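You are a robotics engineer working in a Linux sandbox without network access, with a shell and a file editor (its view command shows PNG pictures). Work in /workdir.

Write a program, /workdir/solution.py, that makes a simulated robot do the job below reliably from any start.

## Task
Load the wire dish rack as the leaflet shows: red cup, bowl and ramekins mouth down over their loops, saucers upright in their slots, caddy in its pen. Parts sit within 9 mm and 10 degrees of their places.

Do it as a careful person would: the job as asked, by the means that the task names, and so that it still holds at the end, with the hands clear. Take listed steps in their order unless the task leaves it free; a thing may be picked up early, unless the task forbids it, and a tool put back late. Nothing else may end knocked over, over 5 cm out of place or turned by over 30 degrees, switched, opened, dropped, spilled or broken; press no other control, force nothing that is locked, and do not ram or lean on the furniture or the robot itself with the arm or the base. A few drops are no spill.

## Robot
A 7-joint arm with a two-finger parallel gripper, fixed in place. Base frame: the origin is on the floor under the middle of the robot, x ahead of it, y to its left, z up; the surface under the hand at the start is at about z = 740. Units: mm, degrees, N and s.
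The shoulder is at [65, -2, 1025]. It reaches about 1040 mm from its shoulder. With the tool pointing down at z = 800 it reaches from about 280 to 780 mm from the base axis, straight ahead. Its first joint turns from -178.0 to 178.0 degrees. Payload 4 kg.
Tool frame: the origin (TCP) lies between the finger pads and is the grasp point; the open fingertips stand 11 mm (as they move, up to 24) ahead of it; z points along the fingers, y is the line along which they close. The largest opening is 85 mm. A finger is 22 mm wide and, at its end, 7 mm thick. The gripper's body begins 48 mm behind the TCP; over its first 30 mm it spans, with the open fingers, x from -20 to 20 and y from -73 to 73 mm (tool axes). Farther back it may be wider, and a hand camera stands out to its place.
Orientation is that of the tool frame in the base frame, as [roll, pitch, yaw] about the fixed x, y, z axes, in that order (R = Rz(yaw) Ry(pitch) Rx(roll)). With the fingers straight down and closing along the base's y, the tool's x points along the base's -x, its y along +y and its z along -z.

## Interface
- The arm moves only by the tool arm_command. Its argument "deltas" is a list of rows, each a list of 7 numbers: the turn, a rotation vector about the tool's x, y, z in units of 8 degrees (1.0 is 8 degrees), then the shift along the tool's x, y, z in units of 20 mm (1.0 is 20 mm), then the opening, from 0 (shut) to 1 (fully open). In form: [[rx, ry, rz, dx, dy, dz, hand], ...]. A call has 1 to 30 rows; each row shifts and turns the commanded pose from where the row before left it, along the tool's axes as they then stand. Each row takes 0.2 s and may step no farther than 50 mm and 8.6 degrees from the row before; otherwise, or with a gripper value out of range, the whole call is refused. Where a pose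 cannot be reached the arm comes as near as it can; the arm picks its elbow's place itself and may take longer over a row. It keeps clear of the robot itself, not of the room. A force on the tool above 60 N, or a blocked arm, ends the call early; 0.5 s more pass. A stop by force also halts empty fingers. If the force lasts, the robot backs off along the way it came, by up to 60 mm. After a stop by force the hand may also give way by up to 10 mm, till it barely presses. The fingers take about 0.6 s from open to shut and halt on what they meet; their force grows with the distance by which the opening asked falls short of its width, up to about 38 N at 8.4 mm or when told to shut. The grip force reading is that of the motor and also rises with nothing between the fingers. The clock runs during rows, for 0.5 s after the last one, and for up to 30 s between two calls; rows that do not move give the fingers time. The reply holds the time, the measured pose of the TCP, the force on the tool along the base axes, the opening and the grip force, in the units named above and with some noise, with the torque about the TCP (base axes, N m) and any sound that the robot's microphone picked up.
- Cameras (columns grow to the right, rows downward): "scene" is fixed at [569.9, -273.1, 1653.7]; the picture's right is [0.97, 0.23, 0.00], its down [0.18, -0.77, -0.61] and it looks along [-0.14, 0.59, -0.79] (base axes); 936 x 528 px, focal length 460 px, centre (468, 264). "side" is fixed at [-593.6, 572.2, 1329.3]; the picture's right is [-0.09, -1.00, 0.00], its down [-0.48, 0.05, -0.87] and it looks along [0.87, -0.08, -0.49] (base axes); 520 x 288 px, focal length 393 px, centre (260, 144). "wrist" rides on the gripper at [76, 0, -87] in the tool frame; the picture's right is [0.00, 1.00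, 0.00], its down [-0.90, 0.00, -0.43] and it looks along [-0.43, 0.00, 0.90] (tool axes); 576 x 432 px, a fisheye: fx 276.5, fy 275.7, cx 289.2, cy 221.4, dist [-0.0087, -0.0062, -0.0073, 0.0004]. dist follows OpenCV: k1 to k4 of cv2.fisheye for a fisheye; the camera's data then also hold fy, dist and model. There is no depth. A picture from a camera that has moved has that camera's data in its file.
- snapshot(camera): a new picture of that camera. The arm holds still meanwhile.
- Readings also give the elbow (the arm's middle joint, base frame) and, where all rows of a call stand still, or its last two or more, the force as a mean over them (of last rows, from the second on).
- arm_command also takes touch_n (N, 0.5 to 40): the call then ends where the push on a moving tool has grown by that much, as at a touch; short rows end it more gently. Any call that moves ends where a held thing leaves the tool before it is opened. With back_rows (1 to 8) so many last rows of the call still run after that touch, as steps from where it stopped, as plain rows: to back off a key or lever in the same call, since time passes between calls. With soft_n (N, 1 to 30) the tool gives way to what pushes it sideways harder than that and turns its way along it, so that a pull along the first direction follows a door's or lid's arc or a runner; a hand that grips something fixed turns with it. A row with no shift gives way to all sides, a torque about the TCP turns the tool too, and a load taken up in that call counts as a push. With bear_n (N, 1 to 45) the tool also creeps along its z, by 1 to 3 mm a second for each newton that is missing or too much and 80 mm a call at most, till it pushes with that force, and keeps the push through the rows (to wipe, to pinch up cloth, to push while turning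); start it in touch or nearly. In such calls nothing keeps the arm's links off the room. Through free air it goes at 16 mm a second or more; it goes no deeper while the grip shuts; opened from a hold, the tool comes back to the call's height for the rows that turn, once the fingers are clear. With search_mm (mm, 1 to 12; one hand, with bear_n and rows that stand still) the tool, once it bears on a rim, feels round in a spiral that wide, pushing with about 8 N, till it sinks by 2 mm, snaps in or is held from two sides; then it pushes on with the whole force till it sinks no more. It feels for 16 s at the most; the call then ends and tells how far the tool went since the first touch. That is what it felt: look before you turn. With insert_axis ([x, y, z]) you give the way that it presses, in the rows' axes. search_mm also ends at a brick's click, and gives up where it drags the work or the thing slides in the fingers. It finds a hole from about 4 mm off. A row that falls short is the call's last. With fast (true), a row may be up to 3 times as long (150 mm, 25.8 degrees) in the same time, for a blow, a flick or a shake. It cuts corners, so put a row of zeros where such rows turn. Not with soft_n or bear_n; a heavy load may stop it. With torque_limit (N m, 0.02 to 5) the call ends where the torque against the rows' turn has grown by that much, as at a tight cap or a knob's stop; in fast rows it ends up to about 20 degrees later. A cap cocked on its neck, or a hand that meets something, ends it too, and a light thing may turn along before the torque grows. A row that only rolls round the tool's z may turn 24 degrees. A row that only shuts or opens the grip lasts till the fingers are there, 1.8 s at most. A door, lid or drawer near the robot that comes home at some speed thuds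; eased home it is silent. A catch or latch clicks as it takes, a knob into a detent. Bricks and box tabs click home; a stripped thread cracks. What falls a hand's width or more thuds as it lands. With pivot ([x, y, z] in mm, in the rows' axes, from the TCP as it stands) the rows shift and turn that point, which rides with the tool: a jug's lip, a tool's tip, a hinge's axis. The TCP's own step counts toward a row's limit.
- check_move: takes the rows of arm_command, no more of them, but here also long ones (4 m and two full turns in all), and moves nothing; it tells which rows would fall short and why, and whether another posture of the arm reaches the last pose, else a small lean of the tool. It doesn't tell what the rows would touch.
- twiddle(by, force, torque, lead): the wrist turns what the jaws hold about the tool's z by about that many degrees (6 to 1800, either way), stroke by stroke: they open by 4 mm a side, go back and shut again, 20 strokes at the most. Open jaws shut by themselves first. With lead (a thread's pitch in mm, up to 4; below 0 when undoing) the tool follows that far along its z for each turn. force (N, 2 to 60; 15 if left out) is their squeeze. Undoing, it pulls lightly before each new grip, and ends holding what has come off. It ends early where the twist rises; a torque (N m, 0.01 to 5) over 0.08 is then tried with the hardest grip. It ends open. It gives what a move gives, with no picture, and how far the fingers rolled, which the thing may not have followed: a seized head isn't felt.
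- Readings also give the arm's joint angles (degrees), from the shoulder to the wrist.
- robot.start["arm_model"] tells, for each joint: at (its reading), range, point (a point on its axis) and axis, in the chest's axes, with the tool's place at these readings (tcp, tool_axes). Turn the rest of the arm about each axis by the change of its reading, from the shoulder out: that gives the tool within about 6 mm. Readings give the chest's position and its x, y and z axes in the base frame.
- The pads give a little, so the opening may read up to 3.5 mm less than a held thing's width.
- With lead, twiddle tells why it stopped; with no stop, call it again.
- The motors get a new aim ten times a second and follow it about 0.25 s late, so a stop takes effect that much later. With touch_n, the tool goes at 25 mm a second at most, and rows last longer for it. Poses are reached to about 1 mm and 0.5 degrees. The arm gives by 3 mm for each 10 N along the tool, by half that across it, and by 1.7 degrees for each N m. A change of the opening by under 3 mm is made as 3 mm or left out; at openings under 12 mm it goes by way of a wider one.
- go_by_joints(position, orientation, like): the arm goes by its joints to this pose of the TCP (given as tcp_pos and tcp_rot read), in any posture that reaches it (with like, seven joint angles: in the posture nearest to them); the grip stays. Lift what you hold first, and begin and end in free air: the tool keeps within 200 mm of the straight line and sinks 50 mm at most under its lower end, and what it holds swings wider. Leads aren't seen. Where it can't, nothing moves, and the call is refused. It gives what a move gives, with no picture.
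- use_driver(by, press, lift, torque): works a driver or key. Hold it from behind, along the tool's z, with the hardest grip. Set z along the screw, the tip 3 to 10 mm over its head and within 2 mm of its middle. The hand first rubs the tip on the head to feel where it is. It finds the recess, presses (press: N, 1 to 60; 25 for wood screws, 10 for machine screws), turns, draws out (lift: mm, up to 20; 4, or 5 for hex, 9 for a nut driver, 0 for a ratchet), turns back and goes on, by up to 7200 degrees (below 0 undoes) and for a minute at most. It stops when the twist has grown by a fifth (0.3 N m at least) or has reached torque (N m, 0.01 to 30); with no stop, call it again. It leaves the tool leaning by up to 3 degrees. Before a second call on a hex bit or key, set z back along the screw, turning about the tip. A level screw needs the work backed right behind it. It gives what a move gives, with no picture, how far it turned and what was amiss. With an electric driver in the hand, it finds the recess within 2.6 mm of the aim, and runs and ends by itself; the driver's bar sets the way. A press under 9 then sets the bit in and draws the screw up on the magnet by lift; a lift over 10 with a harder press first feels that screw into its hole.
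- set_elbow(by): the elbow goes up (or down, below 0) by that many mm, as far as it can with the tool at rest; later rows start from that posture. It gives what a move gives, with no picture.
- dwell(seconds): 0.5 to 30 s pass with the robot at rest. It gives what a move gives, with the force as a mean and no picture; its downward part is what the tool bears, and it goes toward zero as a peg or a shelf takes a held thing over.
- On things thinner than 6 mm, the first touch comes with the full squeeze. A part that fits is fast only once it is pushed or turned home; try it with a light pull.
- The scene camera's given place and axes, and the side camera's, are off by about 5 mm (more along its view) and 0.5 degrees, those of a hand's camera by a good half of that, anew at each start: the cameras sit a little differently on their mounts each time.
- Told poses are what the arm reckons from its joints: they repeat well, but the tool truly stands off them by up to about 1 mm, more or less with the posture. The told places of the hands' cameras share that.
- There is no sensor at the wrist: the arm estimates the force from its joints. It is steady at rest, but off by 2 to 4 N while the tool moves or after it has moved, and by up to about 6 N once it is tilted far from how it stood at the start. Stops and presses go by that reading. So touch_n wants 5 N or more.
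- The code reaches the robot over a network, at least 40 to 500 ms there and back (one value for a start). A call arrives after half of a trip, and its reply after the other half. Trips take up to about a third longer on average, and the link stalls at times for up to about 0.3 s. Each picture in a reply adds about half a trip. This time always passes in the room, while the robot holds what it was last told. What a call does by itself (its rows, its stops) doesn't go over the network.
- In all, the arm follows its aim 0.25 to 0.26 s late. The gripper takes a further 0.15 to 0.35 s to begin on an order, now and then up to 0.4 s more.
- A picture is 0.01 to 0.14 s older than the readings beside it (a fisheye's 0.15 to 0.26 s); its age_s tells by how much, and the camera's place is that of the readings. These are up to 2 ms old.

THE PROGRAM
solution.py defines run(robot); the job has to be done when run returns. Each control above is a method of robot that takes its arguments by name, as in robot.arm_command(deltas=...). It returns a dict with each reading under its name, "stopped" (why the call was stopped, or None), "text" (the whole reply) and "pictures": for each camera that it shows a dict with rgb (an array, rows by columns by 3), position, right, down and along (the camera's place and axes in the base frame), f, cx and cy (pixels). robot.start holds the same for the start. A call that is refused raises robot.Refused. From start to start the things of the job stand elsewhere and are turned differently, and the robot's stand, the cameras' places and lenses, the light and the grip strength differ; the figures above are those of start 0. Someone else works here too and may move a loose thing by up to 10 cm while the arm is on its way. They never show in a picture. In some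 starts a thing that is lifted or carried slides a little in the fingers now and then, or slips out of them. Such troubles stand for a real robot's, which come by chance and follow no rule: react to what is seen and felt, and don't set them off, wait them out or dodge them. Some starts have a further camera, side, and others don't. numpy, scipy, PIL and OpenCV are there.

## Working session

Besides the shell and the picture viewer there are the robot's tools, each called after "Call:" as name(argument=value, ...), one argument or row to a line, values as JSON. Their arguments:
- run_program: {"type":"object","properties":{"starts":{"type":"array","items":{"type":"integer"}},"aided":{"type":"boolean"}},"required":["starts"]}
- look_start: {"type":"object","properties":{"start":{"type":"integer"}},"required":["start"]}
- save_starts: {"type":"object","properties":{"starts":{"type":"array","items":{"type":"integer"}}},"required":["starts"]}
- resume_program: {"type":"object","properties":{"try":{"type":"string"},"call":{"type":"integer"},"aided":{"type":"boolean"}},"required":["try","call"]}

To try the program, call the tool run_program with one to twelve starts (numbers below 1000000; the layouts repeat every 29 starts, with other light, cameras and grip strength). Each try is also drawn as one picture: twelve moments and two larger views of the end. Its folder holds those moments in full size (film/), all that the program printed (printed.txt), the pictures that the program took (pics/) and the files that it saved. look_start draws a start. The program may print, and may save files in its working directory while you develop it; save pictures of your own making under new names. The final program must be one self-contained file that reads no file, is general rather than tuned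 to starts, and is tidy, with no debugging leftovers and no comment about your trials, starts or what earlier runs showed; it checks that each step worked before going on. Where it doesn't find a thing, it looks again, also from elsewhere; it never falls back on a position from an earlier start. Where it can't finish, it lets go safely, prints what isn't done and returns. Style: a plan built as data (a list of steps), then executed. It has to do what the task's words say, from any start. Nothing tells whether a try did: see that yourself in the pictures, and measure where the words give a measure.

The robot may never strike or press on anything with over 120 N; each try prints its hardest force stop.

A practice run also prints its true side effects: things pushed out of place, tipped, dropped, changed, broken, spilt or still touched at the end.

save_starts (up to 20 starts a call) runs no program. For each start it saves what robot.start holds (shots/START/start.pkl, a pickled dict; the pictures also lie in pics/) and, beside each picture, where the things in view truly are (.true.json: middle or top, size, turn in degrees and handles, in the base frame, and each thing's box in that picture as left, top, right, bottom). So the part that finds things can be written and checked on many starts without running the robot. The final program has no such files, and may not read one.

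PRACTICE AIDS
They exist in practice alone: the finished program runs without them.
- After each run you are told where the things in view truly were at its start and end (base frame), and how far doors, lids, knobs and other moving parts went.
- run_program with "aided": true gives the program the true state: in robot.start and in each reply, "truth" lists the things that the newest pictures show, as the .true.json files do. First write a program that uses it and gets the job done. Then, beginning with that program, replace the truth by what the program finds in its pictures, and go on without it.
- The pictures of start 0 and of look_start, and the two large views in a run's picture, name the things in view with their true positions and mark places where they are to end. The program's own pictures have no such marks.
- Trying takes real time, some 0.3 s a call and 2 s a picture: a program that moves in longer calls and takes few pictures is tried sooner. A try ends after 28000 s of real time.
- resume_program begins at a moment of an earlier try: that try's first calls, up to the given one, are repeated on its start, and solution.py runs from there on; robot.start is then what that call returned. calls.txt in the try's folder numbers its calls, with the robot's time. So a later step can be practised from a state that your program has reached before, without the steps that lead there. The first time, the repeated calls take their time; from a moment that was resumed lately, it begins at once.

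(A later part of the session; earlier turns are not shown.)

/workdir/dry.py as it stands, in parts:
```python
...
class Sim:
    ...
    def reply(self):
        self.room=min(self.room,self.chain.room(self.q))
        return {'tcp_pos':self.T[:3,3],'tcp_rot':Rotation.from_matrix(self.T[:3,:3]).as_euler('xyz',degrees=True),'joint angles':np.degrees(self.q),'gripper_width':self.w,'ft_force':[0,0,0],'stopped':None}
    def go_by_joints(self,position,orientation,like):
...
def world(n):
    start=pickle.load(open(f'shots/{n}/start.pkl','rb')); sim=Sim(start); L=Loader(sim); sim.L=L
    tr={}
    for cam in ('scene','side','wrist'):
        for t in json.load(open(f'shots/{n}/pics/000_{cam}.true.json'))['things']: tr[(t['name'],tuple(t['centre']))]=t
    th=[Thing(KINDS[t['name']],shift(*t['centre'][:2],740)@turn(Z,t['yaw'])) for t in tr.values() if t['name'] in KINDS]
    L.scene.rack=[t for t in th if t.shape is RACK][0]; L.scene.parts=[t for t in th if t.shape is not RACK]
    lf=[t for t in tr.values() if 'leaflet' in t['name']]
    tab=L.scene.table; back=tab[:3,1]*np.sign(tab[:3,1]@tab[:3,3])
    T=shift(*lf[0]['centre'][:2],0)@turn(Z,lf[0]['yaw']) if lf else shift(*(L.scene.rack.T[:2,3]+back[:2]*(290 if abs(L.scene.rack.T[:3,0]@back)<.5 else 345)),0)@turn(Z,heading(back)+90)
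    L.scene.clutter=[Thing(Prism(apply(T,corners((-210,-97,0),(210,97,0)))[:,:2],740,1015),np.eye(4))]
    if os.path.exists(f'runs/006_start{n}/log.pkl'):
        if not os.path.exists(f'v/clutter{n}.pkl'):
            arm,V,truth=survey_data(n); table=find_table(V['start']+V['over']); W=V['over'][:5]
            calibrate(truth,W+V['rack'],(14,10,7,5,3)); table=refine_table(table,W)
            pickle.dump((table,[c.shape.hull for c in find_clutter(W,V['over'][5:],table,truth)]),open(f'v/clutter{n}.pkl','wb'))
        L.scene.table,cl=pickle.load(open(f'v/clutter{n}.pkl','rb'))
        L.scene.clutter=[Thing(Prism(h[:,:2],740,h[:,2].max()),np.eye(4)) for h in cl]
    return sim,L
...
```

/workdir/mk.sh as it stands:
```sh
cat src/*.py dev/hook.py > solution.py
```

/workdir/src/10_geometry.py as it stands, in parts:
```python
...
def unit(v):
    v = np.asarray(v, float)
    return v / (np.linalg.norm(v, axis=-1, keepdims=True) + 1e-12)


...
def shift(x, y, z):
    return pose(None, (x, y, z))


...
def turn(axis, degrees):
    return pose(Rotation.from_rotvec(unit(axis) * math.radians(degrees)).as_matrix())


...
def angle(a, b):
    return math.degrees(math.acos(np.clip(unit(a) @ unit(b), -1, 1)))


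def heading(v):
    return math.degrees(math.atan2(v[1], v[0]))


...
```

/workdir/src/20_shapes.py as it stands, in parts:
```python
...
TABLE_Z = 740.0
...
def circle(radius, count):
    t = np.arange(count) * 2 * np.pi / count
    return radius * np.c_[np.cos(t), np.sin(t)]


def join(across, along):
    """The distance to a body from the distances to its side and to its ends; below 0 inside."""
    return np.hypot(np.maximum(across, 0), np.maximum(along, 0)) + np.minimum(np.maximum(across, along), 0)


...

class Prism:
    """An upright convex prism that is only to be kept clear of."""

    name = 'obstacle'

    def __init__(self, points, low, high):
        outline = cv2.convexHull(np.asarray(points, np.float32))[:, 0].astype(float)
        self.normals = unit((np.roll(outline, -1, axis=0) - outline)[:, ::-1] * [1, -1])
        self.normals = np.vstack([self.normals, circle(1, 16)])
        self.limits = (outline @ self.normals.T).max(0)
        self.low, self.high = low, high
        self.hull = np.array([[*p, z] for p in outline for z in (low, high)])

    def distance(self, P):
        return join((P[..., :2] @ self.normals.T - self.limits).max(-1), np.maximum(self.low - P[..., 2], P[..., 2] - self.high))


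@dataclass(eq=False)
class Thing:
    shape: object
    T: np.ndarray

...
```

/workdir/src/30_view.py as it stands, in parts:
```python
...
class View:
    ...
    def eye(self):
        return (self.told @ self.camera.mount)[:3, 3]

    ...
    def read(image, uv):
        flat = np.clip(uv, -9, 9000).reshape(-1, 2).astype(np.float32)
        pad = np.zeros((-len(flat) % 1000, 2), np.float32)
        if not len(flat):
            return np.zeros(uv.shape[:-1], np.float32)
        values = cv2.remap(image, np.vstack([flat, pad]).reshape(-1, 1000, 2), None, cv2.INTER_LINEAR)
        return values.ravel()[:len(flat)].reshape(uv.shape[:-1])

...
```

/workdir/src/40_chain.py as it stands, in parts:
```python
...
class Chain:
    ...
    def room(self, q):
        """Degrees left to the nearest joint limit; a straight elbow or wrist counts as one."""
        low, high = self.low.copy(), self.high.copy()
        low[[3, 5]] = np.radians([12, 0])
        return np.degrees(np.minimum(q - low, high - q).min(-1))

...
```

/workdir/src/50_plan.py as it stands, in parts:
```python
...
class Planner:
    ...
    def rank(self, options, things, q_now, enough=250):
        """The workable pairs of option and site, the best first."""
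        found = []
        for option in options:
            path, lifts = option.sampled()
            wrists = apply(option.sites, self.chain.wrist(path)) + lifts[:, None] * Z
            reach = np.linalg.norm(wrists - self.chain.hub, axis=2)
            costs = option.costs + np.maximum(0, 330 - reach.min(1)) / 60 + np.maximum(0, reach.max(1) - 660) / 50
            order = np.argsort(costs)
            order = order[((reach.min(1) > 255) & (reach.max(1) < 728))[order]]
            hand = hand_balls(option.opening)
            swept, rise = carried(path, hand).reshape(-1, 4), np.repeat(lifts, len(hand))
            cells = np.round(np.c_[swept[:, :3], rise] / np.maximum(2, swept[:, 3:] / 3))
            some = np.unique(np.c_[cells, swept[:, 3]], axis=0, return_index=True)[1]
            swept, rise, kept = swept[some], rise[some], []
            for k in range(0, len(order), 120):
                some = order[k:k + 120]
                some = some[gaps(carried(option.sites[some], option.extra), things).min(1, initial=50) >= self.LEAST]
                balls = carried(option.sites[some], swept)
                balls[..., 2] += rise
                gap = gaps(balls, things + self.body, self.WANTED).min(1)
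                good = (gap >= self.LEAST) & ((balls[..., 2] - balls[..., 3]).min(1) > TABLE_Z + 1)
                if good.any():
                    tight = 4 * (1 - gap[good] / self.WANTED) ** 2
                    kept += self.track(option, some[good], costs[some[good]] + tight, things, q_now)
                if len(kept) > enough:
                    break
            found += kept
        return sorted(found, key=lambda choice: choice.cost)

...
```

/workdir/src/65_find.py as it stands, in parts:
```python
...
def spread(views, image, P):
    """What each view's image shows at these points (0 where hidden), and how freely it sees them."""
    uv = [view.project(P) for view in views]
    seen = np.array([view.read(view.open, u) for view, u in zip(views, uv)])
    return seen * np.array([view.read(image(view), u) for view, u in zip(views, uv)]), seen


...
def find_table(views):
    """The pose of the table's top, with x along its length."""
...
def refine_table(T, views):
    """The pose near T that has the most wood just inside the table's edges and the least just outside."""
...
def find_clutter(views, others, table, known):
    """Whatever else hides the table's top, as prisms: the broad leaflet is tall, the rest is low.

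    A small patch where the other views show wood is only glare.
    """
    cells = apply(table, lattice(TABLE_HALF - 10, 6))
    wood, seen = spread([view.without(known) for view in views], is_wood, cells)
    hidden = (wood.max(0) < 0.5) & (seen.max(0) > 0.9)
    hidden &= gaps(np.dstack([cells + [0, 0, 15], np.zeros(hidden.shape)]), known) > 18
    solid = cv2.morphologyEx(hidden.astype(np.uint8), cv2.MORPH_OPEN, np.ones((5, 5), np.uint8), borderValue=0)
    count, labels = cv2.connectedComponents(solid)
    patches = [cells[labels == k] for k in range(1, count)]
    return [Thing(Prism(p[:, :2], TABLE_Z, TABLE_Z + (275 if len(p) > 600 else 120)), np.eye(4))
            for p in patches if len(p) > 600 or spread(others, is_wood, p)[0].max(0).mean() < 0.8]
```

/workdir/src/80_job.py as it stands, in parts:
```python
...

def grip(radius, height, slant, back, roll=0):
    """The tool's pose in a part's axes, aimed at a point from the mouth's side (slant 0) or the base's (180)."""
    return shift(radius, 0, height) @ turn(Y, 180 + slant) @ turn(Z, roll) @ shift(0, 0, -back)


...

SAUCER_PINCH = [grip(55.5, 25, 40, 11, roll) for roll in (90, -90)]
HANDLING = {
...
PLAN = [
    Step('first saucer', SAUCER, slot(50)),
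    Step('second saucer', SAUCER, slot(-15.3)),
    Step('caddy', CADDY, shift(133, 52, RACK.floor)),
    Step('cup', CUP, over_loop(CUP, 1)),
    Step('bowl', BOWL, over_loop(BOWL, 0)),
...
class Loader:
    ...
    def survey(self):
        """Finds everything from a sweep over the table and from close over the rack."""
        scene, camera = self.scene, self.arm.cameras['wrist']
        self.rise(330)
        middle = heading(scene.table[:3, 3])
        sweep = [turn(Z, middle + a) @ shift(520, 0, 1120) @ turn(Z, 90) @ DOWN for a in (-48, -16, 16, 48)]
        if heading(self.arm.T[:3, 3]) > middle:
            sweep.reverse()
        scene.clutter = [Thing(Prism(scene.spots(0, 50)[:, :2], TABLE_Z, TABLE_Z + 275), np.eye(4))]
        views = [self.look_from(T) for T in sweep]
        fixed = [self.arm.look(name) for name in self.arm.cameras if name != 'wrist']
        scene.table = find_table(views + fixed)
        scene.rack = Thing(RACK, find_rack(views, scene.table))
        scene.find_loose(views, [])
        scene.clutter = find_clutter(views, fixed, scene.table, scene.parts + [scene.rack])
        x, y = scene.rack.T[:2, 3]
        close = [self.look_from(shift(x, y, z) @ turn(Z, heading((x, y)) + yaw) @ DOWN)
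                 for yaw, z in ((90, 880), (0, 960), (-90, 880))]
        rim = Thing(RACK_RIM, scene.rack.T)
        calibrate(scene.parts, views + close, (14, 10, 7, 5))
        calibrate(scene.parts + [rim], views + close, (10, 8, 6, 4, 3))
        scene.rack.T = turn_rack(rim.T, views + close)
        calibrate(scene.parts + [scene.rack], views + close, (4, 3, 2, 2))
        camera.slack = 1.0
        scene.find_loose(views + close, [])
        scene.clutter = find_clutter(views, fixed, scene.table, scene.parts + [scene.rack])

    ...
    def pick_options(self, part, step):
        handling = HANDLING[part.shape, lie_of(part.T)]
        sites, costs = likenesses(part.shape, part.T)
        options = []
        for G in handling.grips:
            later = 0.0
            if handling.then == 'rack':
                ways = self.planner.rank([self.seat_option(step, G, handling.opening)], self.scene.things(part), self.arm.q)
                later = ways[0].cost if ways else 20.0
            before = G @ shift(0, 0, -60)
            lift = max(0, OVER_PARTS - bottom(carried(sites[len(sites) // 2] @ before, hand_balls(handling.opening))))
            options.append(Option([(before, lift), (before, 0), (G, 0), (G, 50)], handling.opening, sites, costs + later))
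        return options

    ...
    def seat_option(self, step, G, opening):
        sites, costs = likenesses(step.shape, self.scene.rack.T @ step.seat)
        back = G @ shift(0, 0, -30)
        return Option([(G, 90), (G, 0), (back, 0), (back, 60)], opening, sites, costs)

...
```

View /workdir/v/a.png

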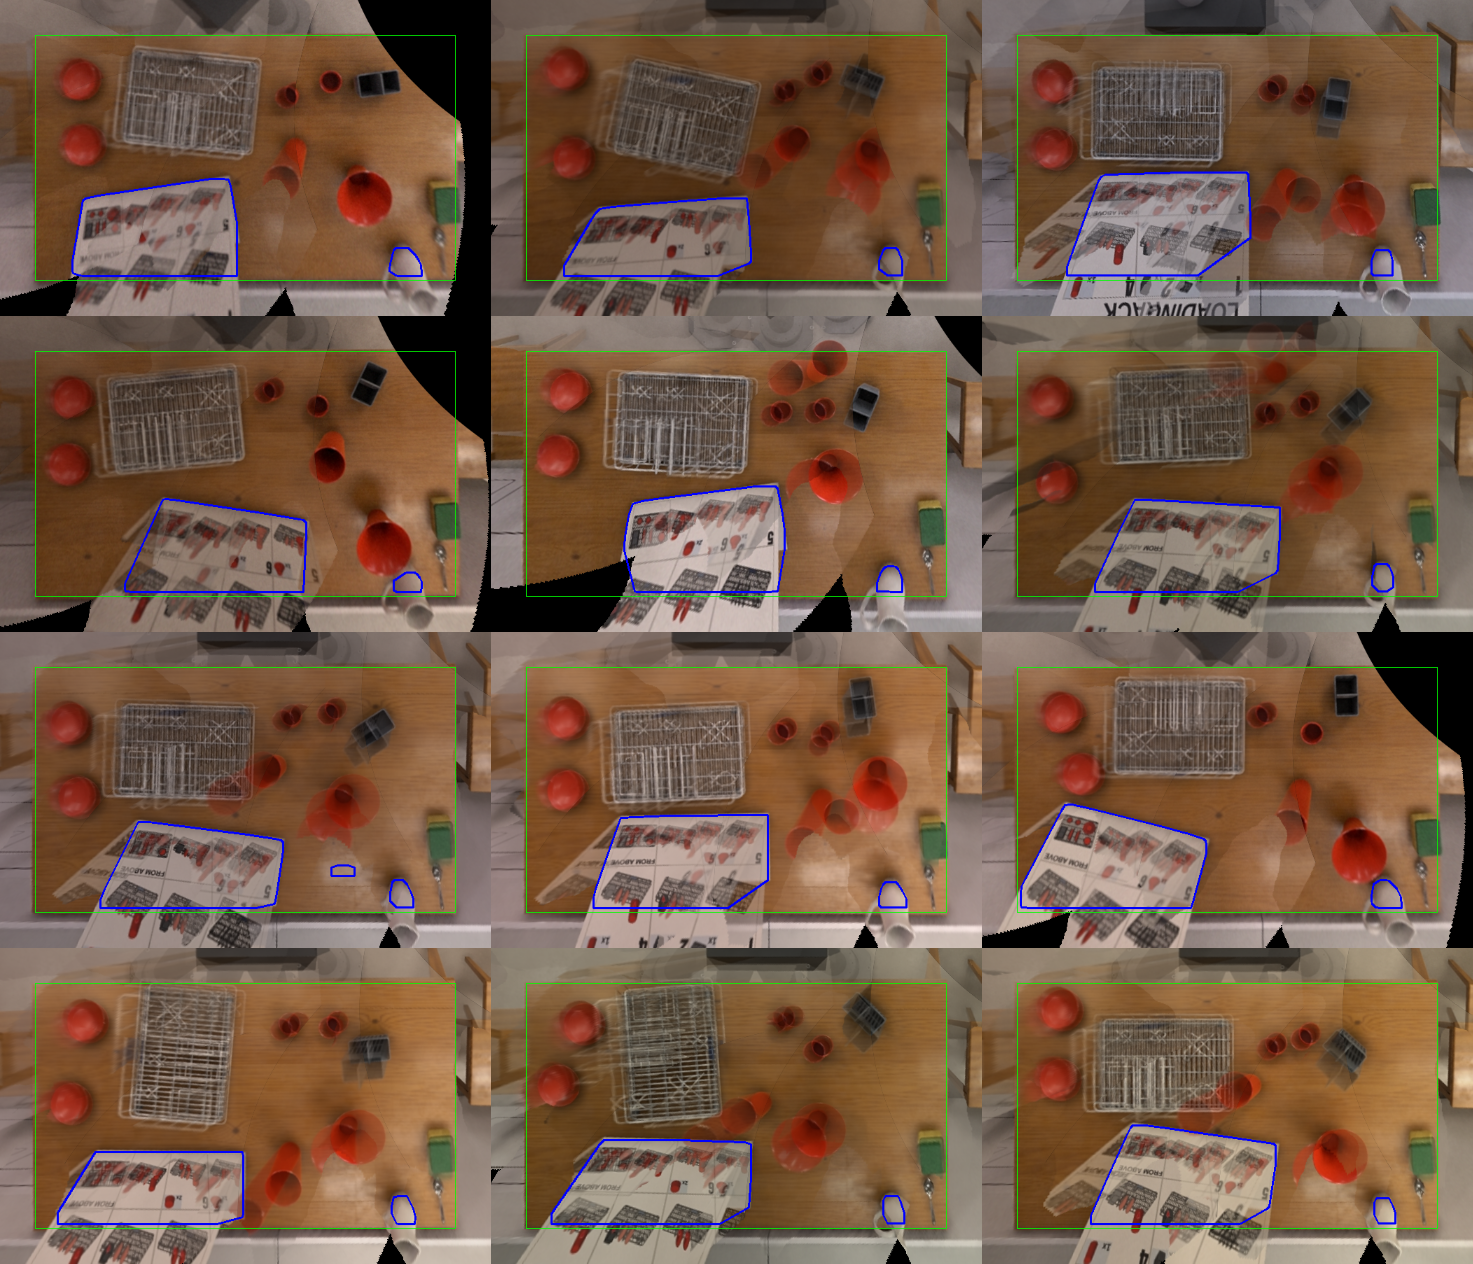

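```bash
cd /workdir && cat > t4.py <<'EOF'
from dry import *
for n in (23,24):
    sim,L=world(n)
    for leaf in (1,0):
      things=L.scene.things() if leaf else [L.scene.rack]
      for phi in (0,-20,20,-35,35):
        row=[]
        for step in PLAN[:2]:
          for roll in (90,-90):
            G=shift(55.5-.64*3,0,25-.77*3)@turn(Y,220)@turn(X,phi)@turn(Z,roll)@shift(0,0,-14-abs(phi)*.1)
            w=L.planner.rank([L.seat_option(step,G,17)],things,L.arm.q)
            row.append(f'{w[0].cost:.1f} sp {heading(w[0].site[2,:2]):4.0f} q6 {np.degrees(w[0].q[5]):4.0f} q4 {np.degrees(w[0].q[3]):4.0f}' if w else '-'*27)
        print(n,leaf,phi,' | '.join(row))
EOF
python t4.py
```

```text
23 1 0 5.3 sp   32 q6   54 q4  135 | 5.9 sp   32 q6   54 q4  135 | 7.1 sp   40 q6   63 q4  138 | 7.7 sp   40 q6   63 q4  138
23 1 -20 1.5 sp   24 q6   68 q4  126 | 2.1 sp   24 q6   68 q4  126 | 2.5 sp   24 q6   70 q4  132 | 3.2 sp   32 q6   75 q4  128
23 1 20 --------------------------- | --------------------------- | --------------------------- | ---------------------------
23 1 -35 0.4 sp    8 q6   70 q4  120 | 1.1 sp    8 q6   70 q4  120 | 0.8 sp   16 q6   78 q4  123 | 1.5 sp   16 q6   78 q4  123
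23 1 35 4.3 sp  -16 q6   69 q4  138 | 5.3 sp  -16 q6   69 q4  138 | 6.5 sp  -40 q6   84 q4  139 | 7.6 sp  -40 q6   84 q4  139
23 0 0 5.3 sp   32 q6   54 q4  135 | 5.9 sp   32 q6   54 q4  135 | 7.1 sp   40 q6   63 q4  138 | 7.7 sp   40 q6   63 q4  138
23 0 -20 1.5 sp   24 q6   68 q4  126 | 2.1 sp   24 q6   68 q4  126 | 2.5 sp   24 q6   70 q4  132 | 3.2 sp   32 q6   75 q4  128
23 0 20 --------------------------- | --------------------------- | --------------------------- | ---------------------------
23 0 -35 0.4 sp    8 q6   70 q4  120 | 1.1 sp    8 q6   70 q4  120 | 0.8 sp   16 q6   78 q4  123 | 1.5 sp   16 q6   78 q4  123
23 0 35 4.3 sp  -16 q6   69 q4  138 | 5.3 sp  -16 q6   69 q4  138 | 6.5 sp  -40 q6   84 q4  139 | 7.6 sp  -40 q6   84 q4  139
24 1 0 --------------------------- | --------------------------- | --------------------------- | ---------------------------
24 1 -20 2.2 sp   -8 q6   98 q4   67 | 3.3 sp   -8 q6   98 q4   68 | --------------------------- | ---------------------------
24 1 20 4.7 sp   32 q6  106 q4   62 | 5.6 sp   32 q6  106 q4   63 | --------------------------- | ---------------------------
24 1 -35 0.4 sp   -8 q6   92 q4   81 | 1.4 sp   -8 q6   92 q4   82 | 3.6 sp  -24 q6   99 q4   56 | 4.6 sp  -24 q6   99 q4   56
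24 1 35 4.4 sp   40 q6  106 q4   63 | 5.4 sp   40 q6  106 q4   63 | 8.9 sp   48 q6  109 q4   51 | 9.7 sp   48 q6  109 q4   51
24 0 0 2.3 sp   16 q6  104 q4   64 | 3.3 sp   24 q6  101 q4   69 | 5.7 sp   32 q6  107 q4   53 | 6.6 sp   32 q6  107 q4   53
24 0 -20 0.9 sp    8 q6   93 q4   75 | 1.8 sp    8 q6   93 q4   76 | 2.1 sp   16 q6   97 q4   61 | 3.0 sp   16 q6   97 q4   61
24 0 20 3.9 sp   32 q6  106 q4   62 | 4.8 sp   32 q6  106 q4   63 | --------------------------- | ---------------------------
24 0 -35 0.4 sp    0 q6   92 q4   85 | 1.3 sp    0 q6   92 q4   85 | 0.8 sp    0 q6   92 q4   69 | 1.7 sp    0 q6   92 q4   69
24 0 35 4.4 sp   40 q6  106 q4   63 | 5.4 sp   40 q6  106 q4   63 | 8.3 sp   48 q6  109 q4   51 | 9.1 sp   48 q6  109 q4   51
```

```bash
cd /workdir && python - <<'EOF'
s=open('src/20_shapes.py').read()
a=s.index('class Prism'); b=s.index('@dataclass(eq=False)')
s=s[:a]+'''class Prism:
    """An upright convex prism that is only to be kept clear of; its broad side toward the robot may lean back."""

    name = 'obstacle'

    def __init__(self, points, low, high, lean=0.0):
        outline = cv2.convexHull(np.asarray(points, np.float32))[:, 0].astype(float)
        sides = (np.roll(outline, -1, axis=0) - outline)[:, ::-1] * [1, -1]
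        self.normals = np.vstack([unit(sides), circle(1, 16)])
        self.limits = (outline @ self.normals.T).max(0)
        self.leans = lean * np.maximum(0, self.normals @ unit(sides[(sides @ outline.mean(0)).argmin()]))
        self.low, self.high = low, high
        self.hull = np.array([[*p, z] for p in outline for z in (low, high)])

    def distance(self, P):
        up = np.clip(P[..., 2:], self.low, self.high) - self.low
        across = ((P[..., :2] @ self.normals.T - self.limits + up * self.leans) / np.hypot(1, self.leans)).max(-1)
        return join(across, np.maximum(self.low - P[..., 2], P[..., 2] - self.high))


'''+s[b:]
open('src/20_shapes.py','w').write(s)
s=open('src/65_find.py').read()
a=s.index("    patches = [cells")
s=s[:a]+'''    found = []
    for patch in (cells[labels == k] for k in range(1, count)):
        if len(patch) > 600:
            found.append(Prism(patch[:, :2], TABLE_Z, TABLE_Z + 275, 0.35))
        elif spread(others, is_wood, patch)[0].max(0).mean() < 0.8:
            found.append(Prism(patch[:, :2], TABLE_Z, TABLE_Z + 120))
    return [Thing(prism, np.eye(4)) for prism in found]
'''
open('src/65_find.py','w').write(s)
s=open('src/80_job.py').read()
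s=s.replace('''def grip(radius, height, slant, back, roll=0):
    """The tool's pose in a part's axes, aimed at a point from the mouth's side (slant 0) or the base's (180)."""
    return shift(radius, 0, height) @ turn(Y, 180 + slant) @ turn(Z, roll) @ shift(0, 0, -back)
''','''def grip(radius, height, slant, back, roll=0, skew=0):
    """The tool's pose in a part's axes, aimed at a point from the mouth's side (slant 0) or the base's (180)."""
    return shift(radius, 0, height) @ turn(Y, 180 + slant) @ turn(X, skew) @ turn(Z, roll) @ shift(0, 0, -back)
''')
s=s.replace("SAUCER_PINCH = [grip(55.5, 25, 40, 11, roll) for roll in (90, -90)]","SAUCER_PINCH = [grip(55.5, 25, 40, 11 + abs(skew) / 12, roll, skew) for skew in (0, -28, 28) for roll in (90, -90)]")
s=s.replace("            later = 0.0\n","            later = angle(G[:3, 2], handling.grips[0][:3, 2]) / 10\n").replace("later = ways[0].cost if ways else 20.0","later += ways[0].cost if ways else 20.0")
s=s.replace("scene.table = find_table(views + fixed)","scene.table = refine_table(find_table(views + fixed), views)")
open('src/80_job.py','w').write(s)
s=open('dry.py').read()
s=s.replace("[:,:2],740,1015)","[:,:2],740,1015,.35)").replace("740,h[:,2].max())","740,h[:,2].max(),.35*(h[:,2].max()>1000))")
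s=s.replace("        self.room=min(self.room,self.chain.room(self.q))\n","""        r=self.chain.room(self.q); self.room=min(self.room,r)
        if r<3: print('   low room',np.degrees(self.q).round(),[f.name for f in traceback.extract_stack()[-6:-1]])
""")
open('dry.py','w').write(s)
EOF
rm -f v/clutter*; (python dry.py $(seq 0 2 28) > o1.txt 2>&1 & python dry.py $(seq 1 2 28) > o2.txt 2>&1; wait); cat o1.txt o2.txt
```

```text
0 |sau 1.5 0.6 |sau 0.6 0.5 |cad 1.0 0.4 |cup 0.8 3.3 0.8 0.3 |bow 0.2 5.7 0.6 0.8 0.4 |ram 2.3 2.9 0.7 0.5 |ram 0.8 2.0 0.9 0.6 room 8 travel 2540 t 8 slow 0.9
2 |sau 1.3 0.9 |sau 0.7 0.6 |cad 0.7 0.6 |cup 0.5 2.3 0.5 0.3 |bow 0.4 1.9 1.4 0.6 0.8 |ram 1.5 1.5 0.6 0.5 |ram 1.2 1.0 0.5 0.8 room 11 travel 2597 t 5 slow 0.4
4 |sau 1.3 1.1 |sau 0.9 1.0 |cad 1.5 0.8 |cup 0.3 1.8 0.5 0.4 |bow 0.4 2.9 0.7 0.7 0.4 |ram 1.4 1.2 0.7 0.2 |ram 0.8 0.7 0.5 0.5 room 17 travel 2510 t 6 slow 0.5
6 |sau 2.0 1.1 |sau 0.6 0.6 |cad 1.1 0.3 |cup 0.4 2.4 0.8 0.3 |bow 0.2 5.9 0.5 0.6 0.4 |ram 3.2 1.9 0.9 0.2 |ram 0.6 1.4 0.7 0.7 room 8 travel 2631 t 8 slow 1.3
8 |sau 1.5 0.5 |sau 0.6 0.6 |cad 0.9 0.4 |cup 0.9 2.9 0.8 0.3 |bow 0.5 5.4 3.1 0.9 0.2 |ram 2.3 2.2 0.4 0.3 |ram 0.6 1.3 0.9 0.6 room 10 travel 2410 t 8 slow 0.9
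10 |sau 1.6 0.8 |sau 0.6 0.6 |cad 0.8 0.5 |cup 0.4 2.4 0.5 0.2 |bow 0.6 2.3 0.6 0.6 0.3 |ram 2.2 1.4 0.5 0.5 |ram 1.1 0.9 0.5 0.8 room 8 travel 2460 t 6 slow 0.4
12 |sau 1.9 0.8 |sau 0.6 0.6 |cad 0.6 0.5 |cup 0.4 1.8 0.5 0.2 |bow 0.2 1.8 1.1 0.6 0.2 |ram 1.8 1.2 0.5 0.5 |ram 1.1 0.7 0.5 0.6 room 14 travel 2436 t 6 slow 0.4
14 |sau 1.2 0.8 |sau 0.7 0.6 |cad 0.6 0.5 |cup 1.0 2.4 0.5 0.3 |bow 0.2 1.8 1.1 0.6 0.5 |ram 1.8 1.2 0.5 0.6 |ram 0.9 0.9 0.5 0.8 room 6 travel 2585 t 6 slow 0.4
16 |sau 1.5 0.8 |sau 0.7 0.6 |cad 0.7 0.5 |cup 0.4 1.8 0.5 0.2 |bow 0.2 1.9 1.2 0.7 0.3 |ram 2.8 1.5 0.5 0.4 |ram 1.1 1.0 0.5 0.7 room 13 travel 2455 t 5 slow 0.3
18 |sau 1.4 0.8 |sau 0.6 0.6 |cad 0.8 0.5 |cup 0.3 4.5 0.4 0.3 |bow 0.6 2.4 1.1 0.6 0.3 |ram 1.4 1.7 0.6 0.4 |ram 0.5 0.7 0.5 0.7 room 9 travel 2463 t 6 slow 0.4
20 |sau 1.9 0.8 |sau 0.6 0.6 |cad 0.6 0.5 |cup 0.4 3.3 0.4 0.3 |bow 0.3 1.6 1.2 0.6 0.6 |ram 1.4 1.4 0.6 0.7 |ram 1.0 0.8 0.5 0.6 room 12 travel 2416 t 6 slow 0.5
22 |sau 1.8 0.5 |sau 0.6 0.6 |cad 1.2 0.3 |cup 0.3 2.4 0.6 0.3 |bow 0.4 5.8 0.5 0.6 0.2 |ram 3.5 2.4 0.6 0.4 |ram 0.7 1.2 0.8 0.6 room 6 travel 2319 t 8 slow 0.9
24 |sau 3.1 2.7 |sau 4.4 1.5 |cad 0.7 0.6 |cup 0.5 2.4 0.6 0.3 |bow 0.4 1.6 1.1 0.6 0.1 |ram 0.7 1.2 0.8 0.5 |ram 0.6 0.8 0.5 1.9 room 9 travel 2228 t 5 slow 0.4
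26 |sau 1.1 1.1 |sau 0.9 0.9 |cad 1.7 1.0 |cup 0.4 2.3 0.6 0.6 |bow 0.6 2.4 0.6 0.6 0.5 |ram 1.5 1.4 0.7 0.2 |ram 1.1 0.7 0.5 0.4 room 11 travel 2619 t 5 slow 0.4
28 |sau 1.3 0.6 |sau 0.6 0.6 |cad 0.6 0.5 |cup 0.5 1.3 0.5 0.1 |bow 0.3 2.2 1.1 0.6 0.3 |ram 2.0 1.2 0.4 0.3 |ram 0.8 0.7 0.5 0.6 room 14 travel 2524 t 6 slow 0.4
1 |sau 1.4 0.7 |sau 0.6 0.6 |cad 0.6 0.5 |cup 0.5 2.1 0.4 0.1 |bow 0.4 1.5 1.1 0.6 0.2 |ram 2.1 1.0 0.5 0.3 |ram 1.1 0.8 0.5 0.7 room 6 travel 2451 t 6 slow 0.4
3 |sau 1.9 0.7 |sau 0.6 0.5 |cad 0.6 0.5 |cup 0.4 1.8 0.4 0.1 |bow 0.4 2.0 1.2 0.6 0.3 |ram 1.9 1.3 0.5 0.4 |ram 1.1 0.9 0.5 0.7 room 6 travel 2378 t 6 slow 0.4
5 |sau 1.8 0.6 |sau 1.4 0.5 |cad 0.7 0.5 |cup 0.2 0.7 0.4 0.1 |bow 0.3 1.8 0.5 0.6 0.3 |ram 1.8 1.6 0.6 0.5 |ram 0.9 0.8 0.5 0.7 room 10 travel 2221 t 6 slow 0.3
7 |sau 1.9 0.8 |sau 0.7 0.6 |cad 1.2 0.4 |cup 0.4 4.0 0.4 0.2 |bow 0.2 6.3 1.1 0.8 0.4 |ram 3.4 2.0 0.9 0.3 |ram 0.7 1.6 0.7 0.6 room 9 travel 2999 t 7 slow 0.8
   low room [ 16.  61.   0.  12.  -0. 107. 117.] ['seat', 'rc', 'reach', 'travel', 'go_by_joints']
   low room [ 70.  70. -33.  14.  21. 111. 127.] ['approach', 'rc', 'reach', 'travel', 'go_by_joints']
9 |sau 1.8 0.7 |sau 0.6 0.6 |cad 1.6 1.5 |cup 0.3 4.8 0.9 0.6 |bow 0.3 10.3 3.7 0.9 0.3 |ram 2.0 2.8 0.8 0.3 |ram 0.6 0.7 0.5 0.5 room 0 travel 2478 t 7 slow 0.7
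11 |sau 1.4 1.1 |sau 0.9 0.9 |cad 0.9 0.4 |cup 0.2 0.8 0.5 0.1 |bow 0.2 2.3 0.5 0.6 0.4 |ram 2.0 1.4 0.5 0.8 |ram 1.1 0.8 0.5 0.7 room 10 travel 2436 t 6 slow 0.3
13 |sau 1.7 0.8 |sau 0.6 0.6 |cad 0.8 0.5 |cup 0.5 1.1 0.5 0.1 |bow 0.3 2.3 1.2 0.7 0.4 |ram 1.0 1.1 0.5 0.6 |ram 1.0 0.8 0.5 0.7 room 6 travel 2512 t 5 slow 0.4
15 |sau 1.6 0.5 |sau 0.6 0.6 |cad 0.8 0.4 |cup 0.4 3.5 0.4 0.2 |bow 0.2 5.1 2.7 1.0 0.2 |ram 2.1 3.3 0.6 0.4 |ram 1.6 1.6 0.7 0.7 room 8 travel 2251 t 7 slow 1.1
17 |sau 1.8 0.8 |sau 1.0 1.1 |cad 0.8 0.4 |cup 0.2 2.0 0.5 0.1 |bow 0.4 1.6 1.1 0.6 0.2 |ram 0.9 1.3 0.5 0.3 |ram 0.9 0.8 0.5 0.7 room 8 travel 2346 t 5 slow 0.3
19 |sau 1.4 0.6 |sau 0.6 0.6 |cad 0.6 0.5 |cup 0.4 2.8 0.5 0.3 |bow 0.5 2.1 1.3 0.6 0.3 |ram 1.6 1.4 0.4 0.3 |ram 0.9 0.9 0.5 0.6 room 13 travel 2192 t 5 slow 0.3
21 |sau 1.8 1.1 |sau 0.9 1.0 |cad 0.8 0.5 |cup 0.2 0.7 0.6 0.1 |bow 0.3 1.9 1.2 0.7 0.8 |ram 1.9 1.2 0.5 2.8 |ram 1.1 0.7 0.5 1.6 room 6 travel 2579 t 6 slow 0.3
23 |sau 4.8 1.2 |sau 4.7 1.8 |cad 1.1 0.8 |cup 0.6 1.5 0.4 1.1 |bow 0.4 1.5 0.5 0.6 0.4 |ram 1.1 1.1 0.6 0.4 |ram 0.5 0.8 0.5 0.6 room 13 travel 2268 t 6 slow 0.4
25 |sau 1.4 0.8 |sau 0.6 0.6 |cad 0.8 0.5 |cup 0.5 3.9 0.4 0.3 |bow 0.6 1.7 1.2 0.8 0.4 |ram 1.9 1.4 0.5 0.5 |ram 0.7 0.7 0.5 0.6 room 9 travel 2631 t 6 slow 0.4
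27 |sau 1.8 0.8 |sau 1.3 1.1 |cad 2.3 1.1 |cup 0.3 4.2 0.4 0.2 |bow 0.2 5.2 2.5 1.2 0.4 |ram 2.9 2.5 1.0 0.4 |ram 0.6 0.7 0.5 0.5 room 9 travel 2805 t 7 slow 0.7
```

```bash
cd /workdir && sh mk.sh
```

```text
(no output)
```

Call:
run_program(
  starts=[12,5,0],
  aided=true,
)

```text
start 12: the program ran to its end; ended at 163 s after 105 calls; force stops 0; side effects: none; picture: runs/007_start12/film.png
truly, at the start (base frame, mm): wire dish rack middle [452.0, -181.0, 782.0], turned -89.0 degrees; red cup middle [652.0, 106.0, 813.0], turned 81.0 degrees; red bowl middle [630.0, 280.0, 785.0], turned -162.0 degrees; red ramekin middle [425.0, 89.0, 761.0], turned -158.0 degrees; red saucer middle [367.0, -468.0, 753.0], turned 99.0 degrees; red ramekin middle [370.0, 221.0, 761.0], turned -165.0 degrees; red saucer middle [537.0, -498.0, 753.0], turned -2.0 degrees; spoon caddy middle [420.0, 329.0, 789.0], turned -162.0 degrees; rack leaflet middle [803.0, -204.0, 873.0], turned -91.0 degrees
truly, at the end (base frame, mm): wire dish rack middle [452.0, -181.0, 782.0], turned -89.0 degrees; red cup middle [652.0, 106.0, 813.0], turned 81.0 degrees; red bowl middle [630.0, 280.0, 785.0], turned -162.0 degrees; red ramekin middle [425.0, 89.0, 761.0], turned -158.0 degrees; red saucer middle [504.0, -231.0, 807.0], turned -177.0 degrees; red ramekin middle [370.0, 221.0, 761.0], turned -165.0 degrees; red saucer middle [502.0, -167.0, 808.0], turned 7.0 degrees; spoon caddy middle [504.0, -312.0, 801.0], turned 91.0 degrees; rack leaflet middle [803.0, -204.0, 873.0], turned -91.0 degrees
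EXC <run_path>.Trouble: the caddy is not where it was

start 5: the program ran to its end; ended at 145 s after 95 calls; force stops 0; side effects: dr caddy is still touched; picture: runs/007_start5/film.png
truly, at the start (base frame, mm): wire dish rack middle [466.0, -267.0, 782.0], turned -95.0 degrees; red cup middle [622.0, 87.0, 813.0], turned 51.0 degrees; red bowl middle [719.0, 255.0, 785.0], turned -95.0 degrees; red ramekin middle [393.0, -16.0, 761.0], turned 176.0 degrees; red saucer middle [378.0, -574.0, 753.0], turned -174.0 degrees; red ramekin middle [420.0, 110.0, 761.0], turned 156.0 degrees; red saucer middle [557.0, -591.0, 753.0], turned -59.0 degrees; spoon caddy middle [420.0, 231.0, 789.0], turned -7.0 degrees; rack leaflet middle [792.0, -190.0, 873.0], turned -91.0 degrees
truly, at the end (base frame, mm): wire dish rack middle [466.0, -267.0, 782.0], turned -95.0 degrees; red cup middle [622.0, 87.0, 813.0], turned 51.0 degrees; red bowl middle [719.0, 255.0, 785.0], turned -95.0 degrees; red ramekin middle [393.0, -16.0, 761.0], turned 176.0 degrees; red saucer middle [513.0, -322.0, 808.0], turned -11.0 degrees; red ramekin middle [420.0, 110.0, 761.0], turned 156.0 degrees; red saucer middle [518.0, -257.0, 808.0], turned -2.0 degrees; spoon caddy middle [508.0, -403.0, 824.0], turned -92.0 degrees; rack leaflet middle [792.0, -190.0, 873.0], turned -91.0 degrees
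EXC <run_path>.Trouble: stopped in row 13: the force on the tool changed by as much as was asked; the commanded pose now lies on the row's line, as far al

start 0: the program ran to its end; ended at 145 s after 86 calls; force stops 0; side effects: none; picture: runs/007_start0/film.png
truly, at the start (base frame, mm): wire dish rack middle [370.0, 303.0, 782.0], turned -51.0 degrees; red cup middle [257.0, 609.0, 813.0], turned -1.0 degrees; red bowl middle [186.0, 787.0, 785.0], turned -56.0 degrees; red ramekin middle [160.0, 491.0, 761.0], turned -167.0 degrees; red saucer middle [546.0, 39.0, 753.0], turned 83.0 degrees; red ramekin middle [50.0, 544.0, 761.0], turned -117.0 degrees; red saucer middle [662.0, 175.0, 753.0], turned -103.0 degrees; spoon caddy middle [-29.0, 628.0, 789.0], turned -127.0 degrees
truly, at the end (base frame, mm): wire dish rack middle [370.0, 303.0, 782.0], turned -51.0 degrees; red cup middle [257.0, 609.0, 813.0], turned -1.0 degrees; red bowl middle [186.0, 787.0, 785.0], turned -56.0 degrees; red ramekin middle [160.0, 491.0, 761.0], turned -167.0 degrees; red saucer middle [443.0, 296.0, 808.0], turned -147.0 degrees; red ramekin middle [50.0, 544.0, 761.0], turned -117.0 degrees; red saucer middle [403.0, 347.0, 808.0], turned -127.0 degrees; spoon caddy middle [-37.0, 635.0, 789.0], turned -127.0 degrees; sponge middle [67.0, 1001.0, 756.0]
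EXC <run_path>.Trouble: stopped in row 4: the held thing left the tool; the commanded pose is now the measured one
```

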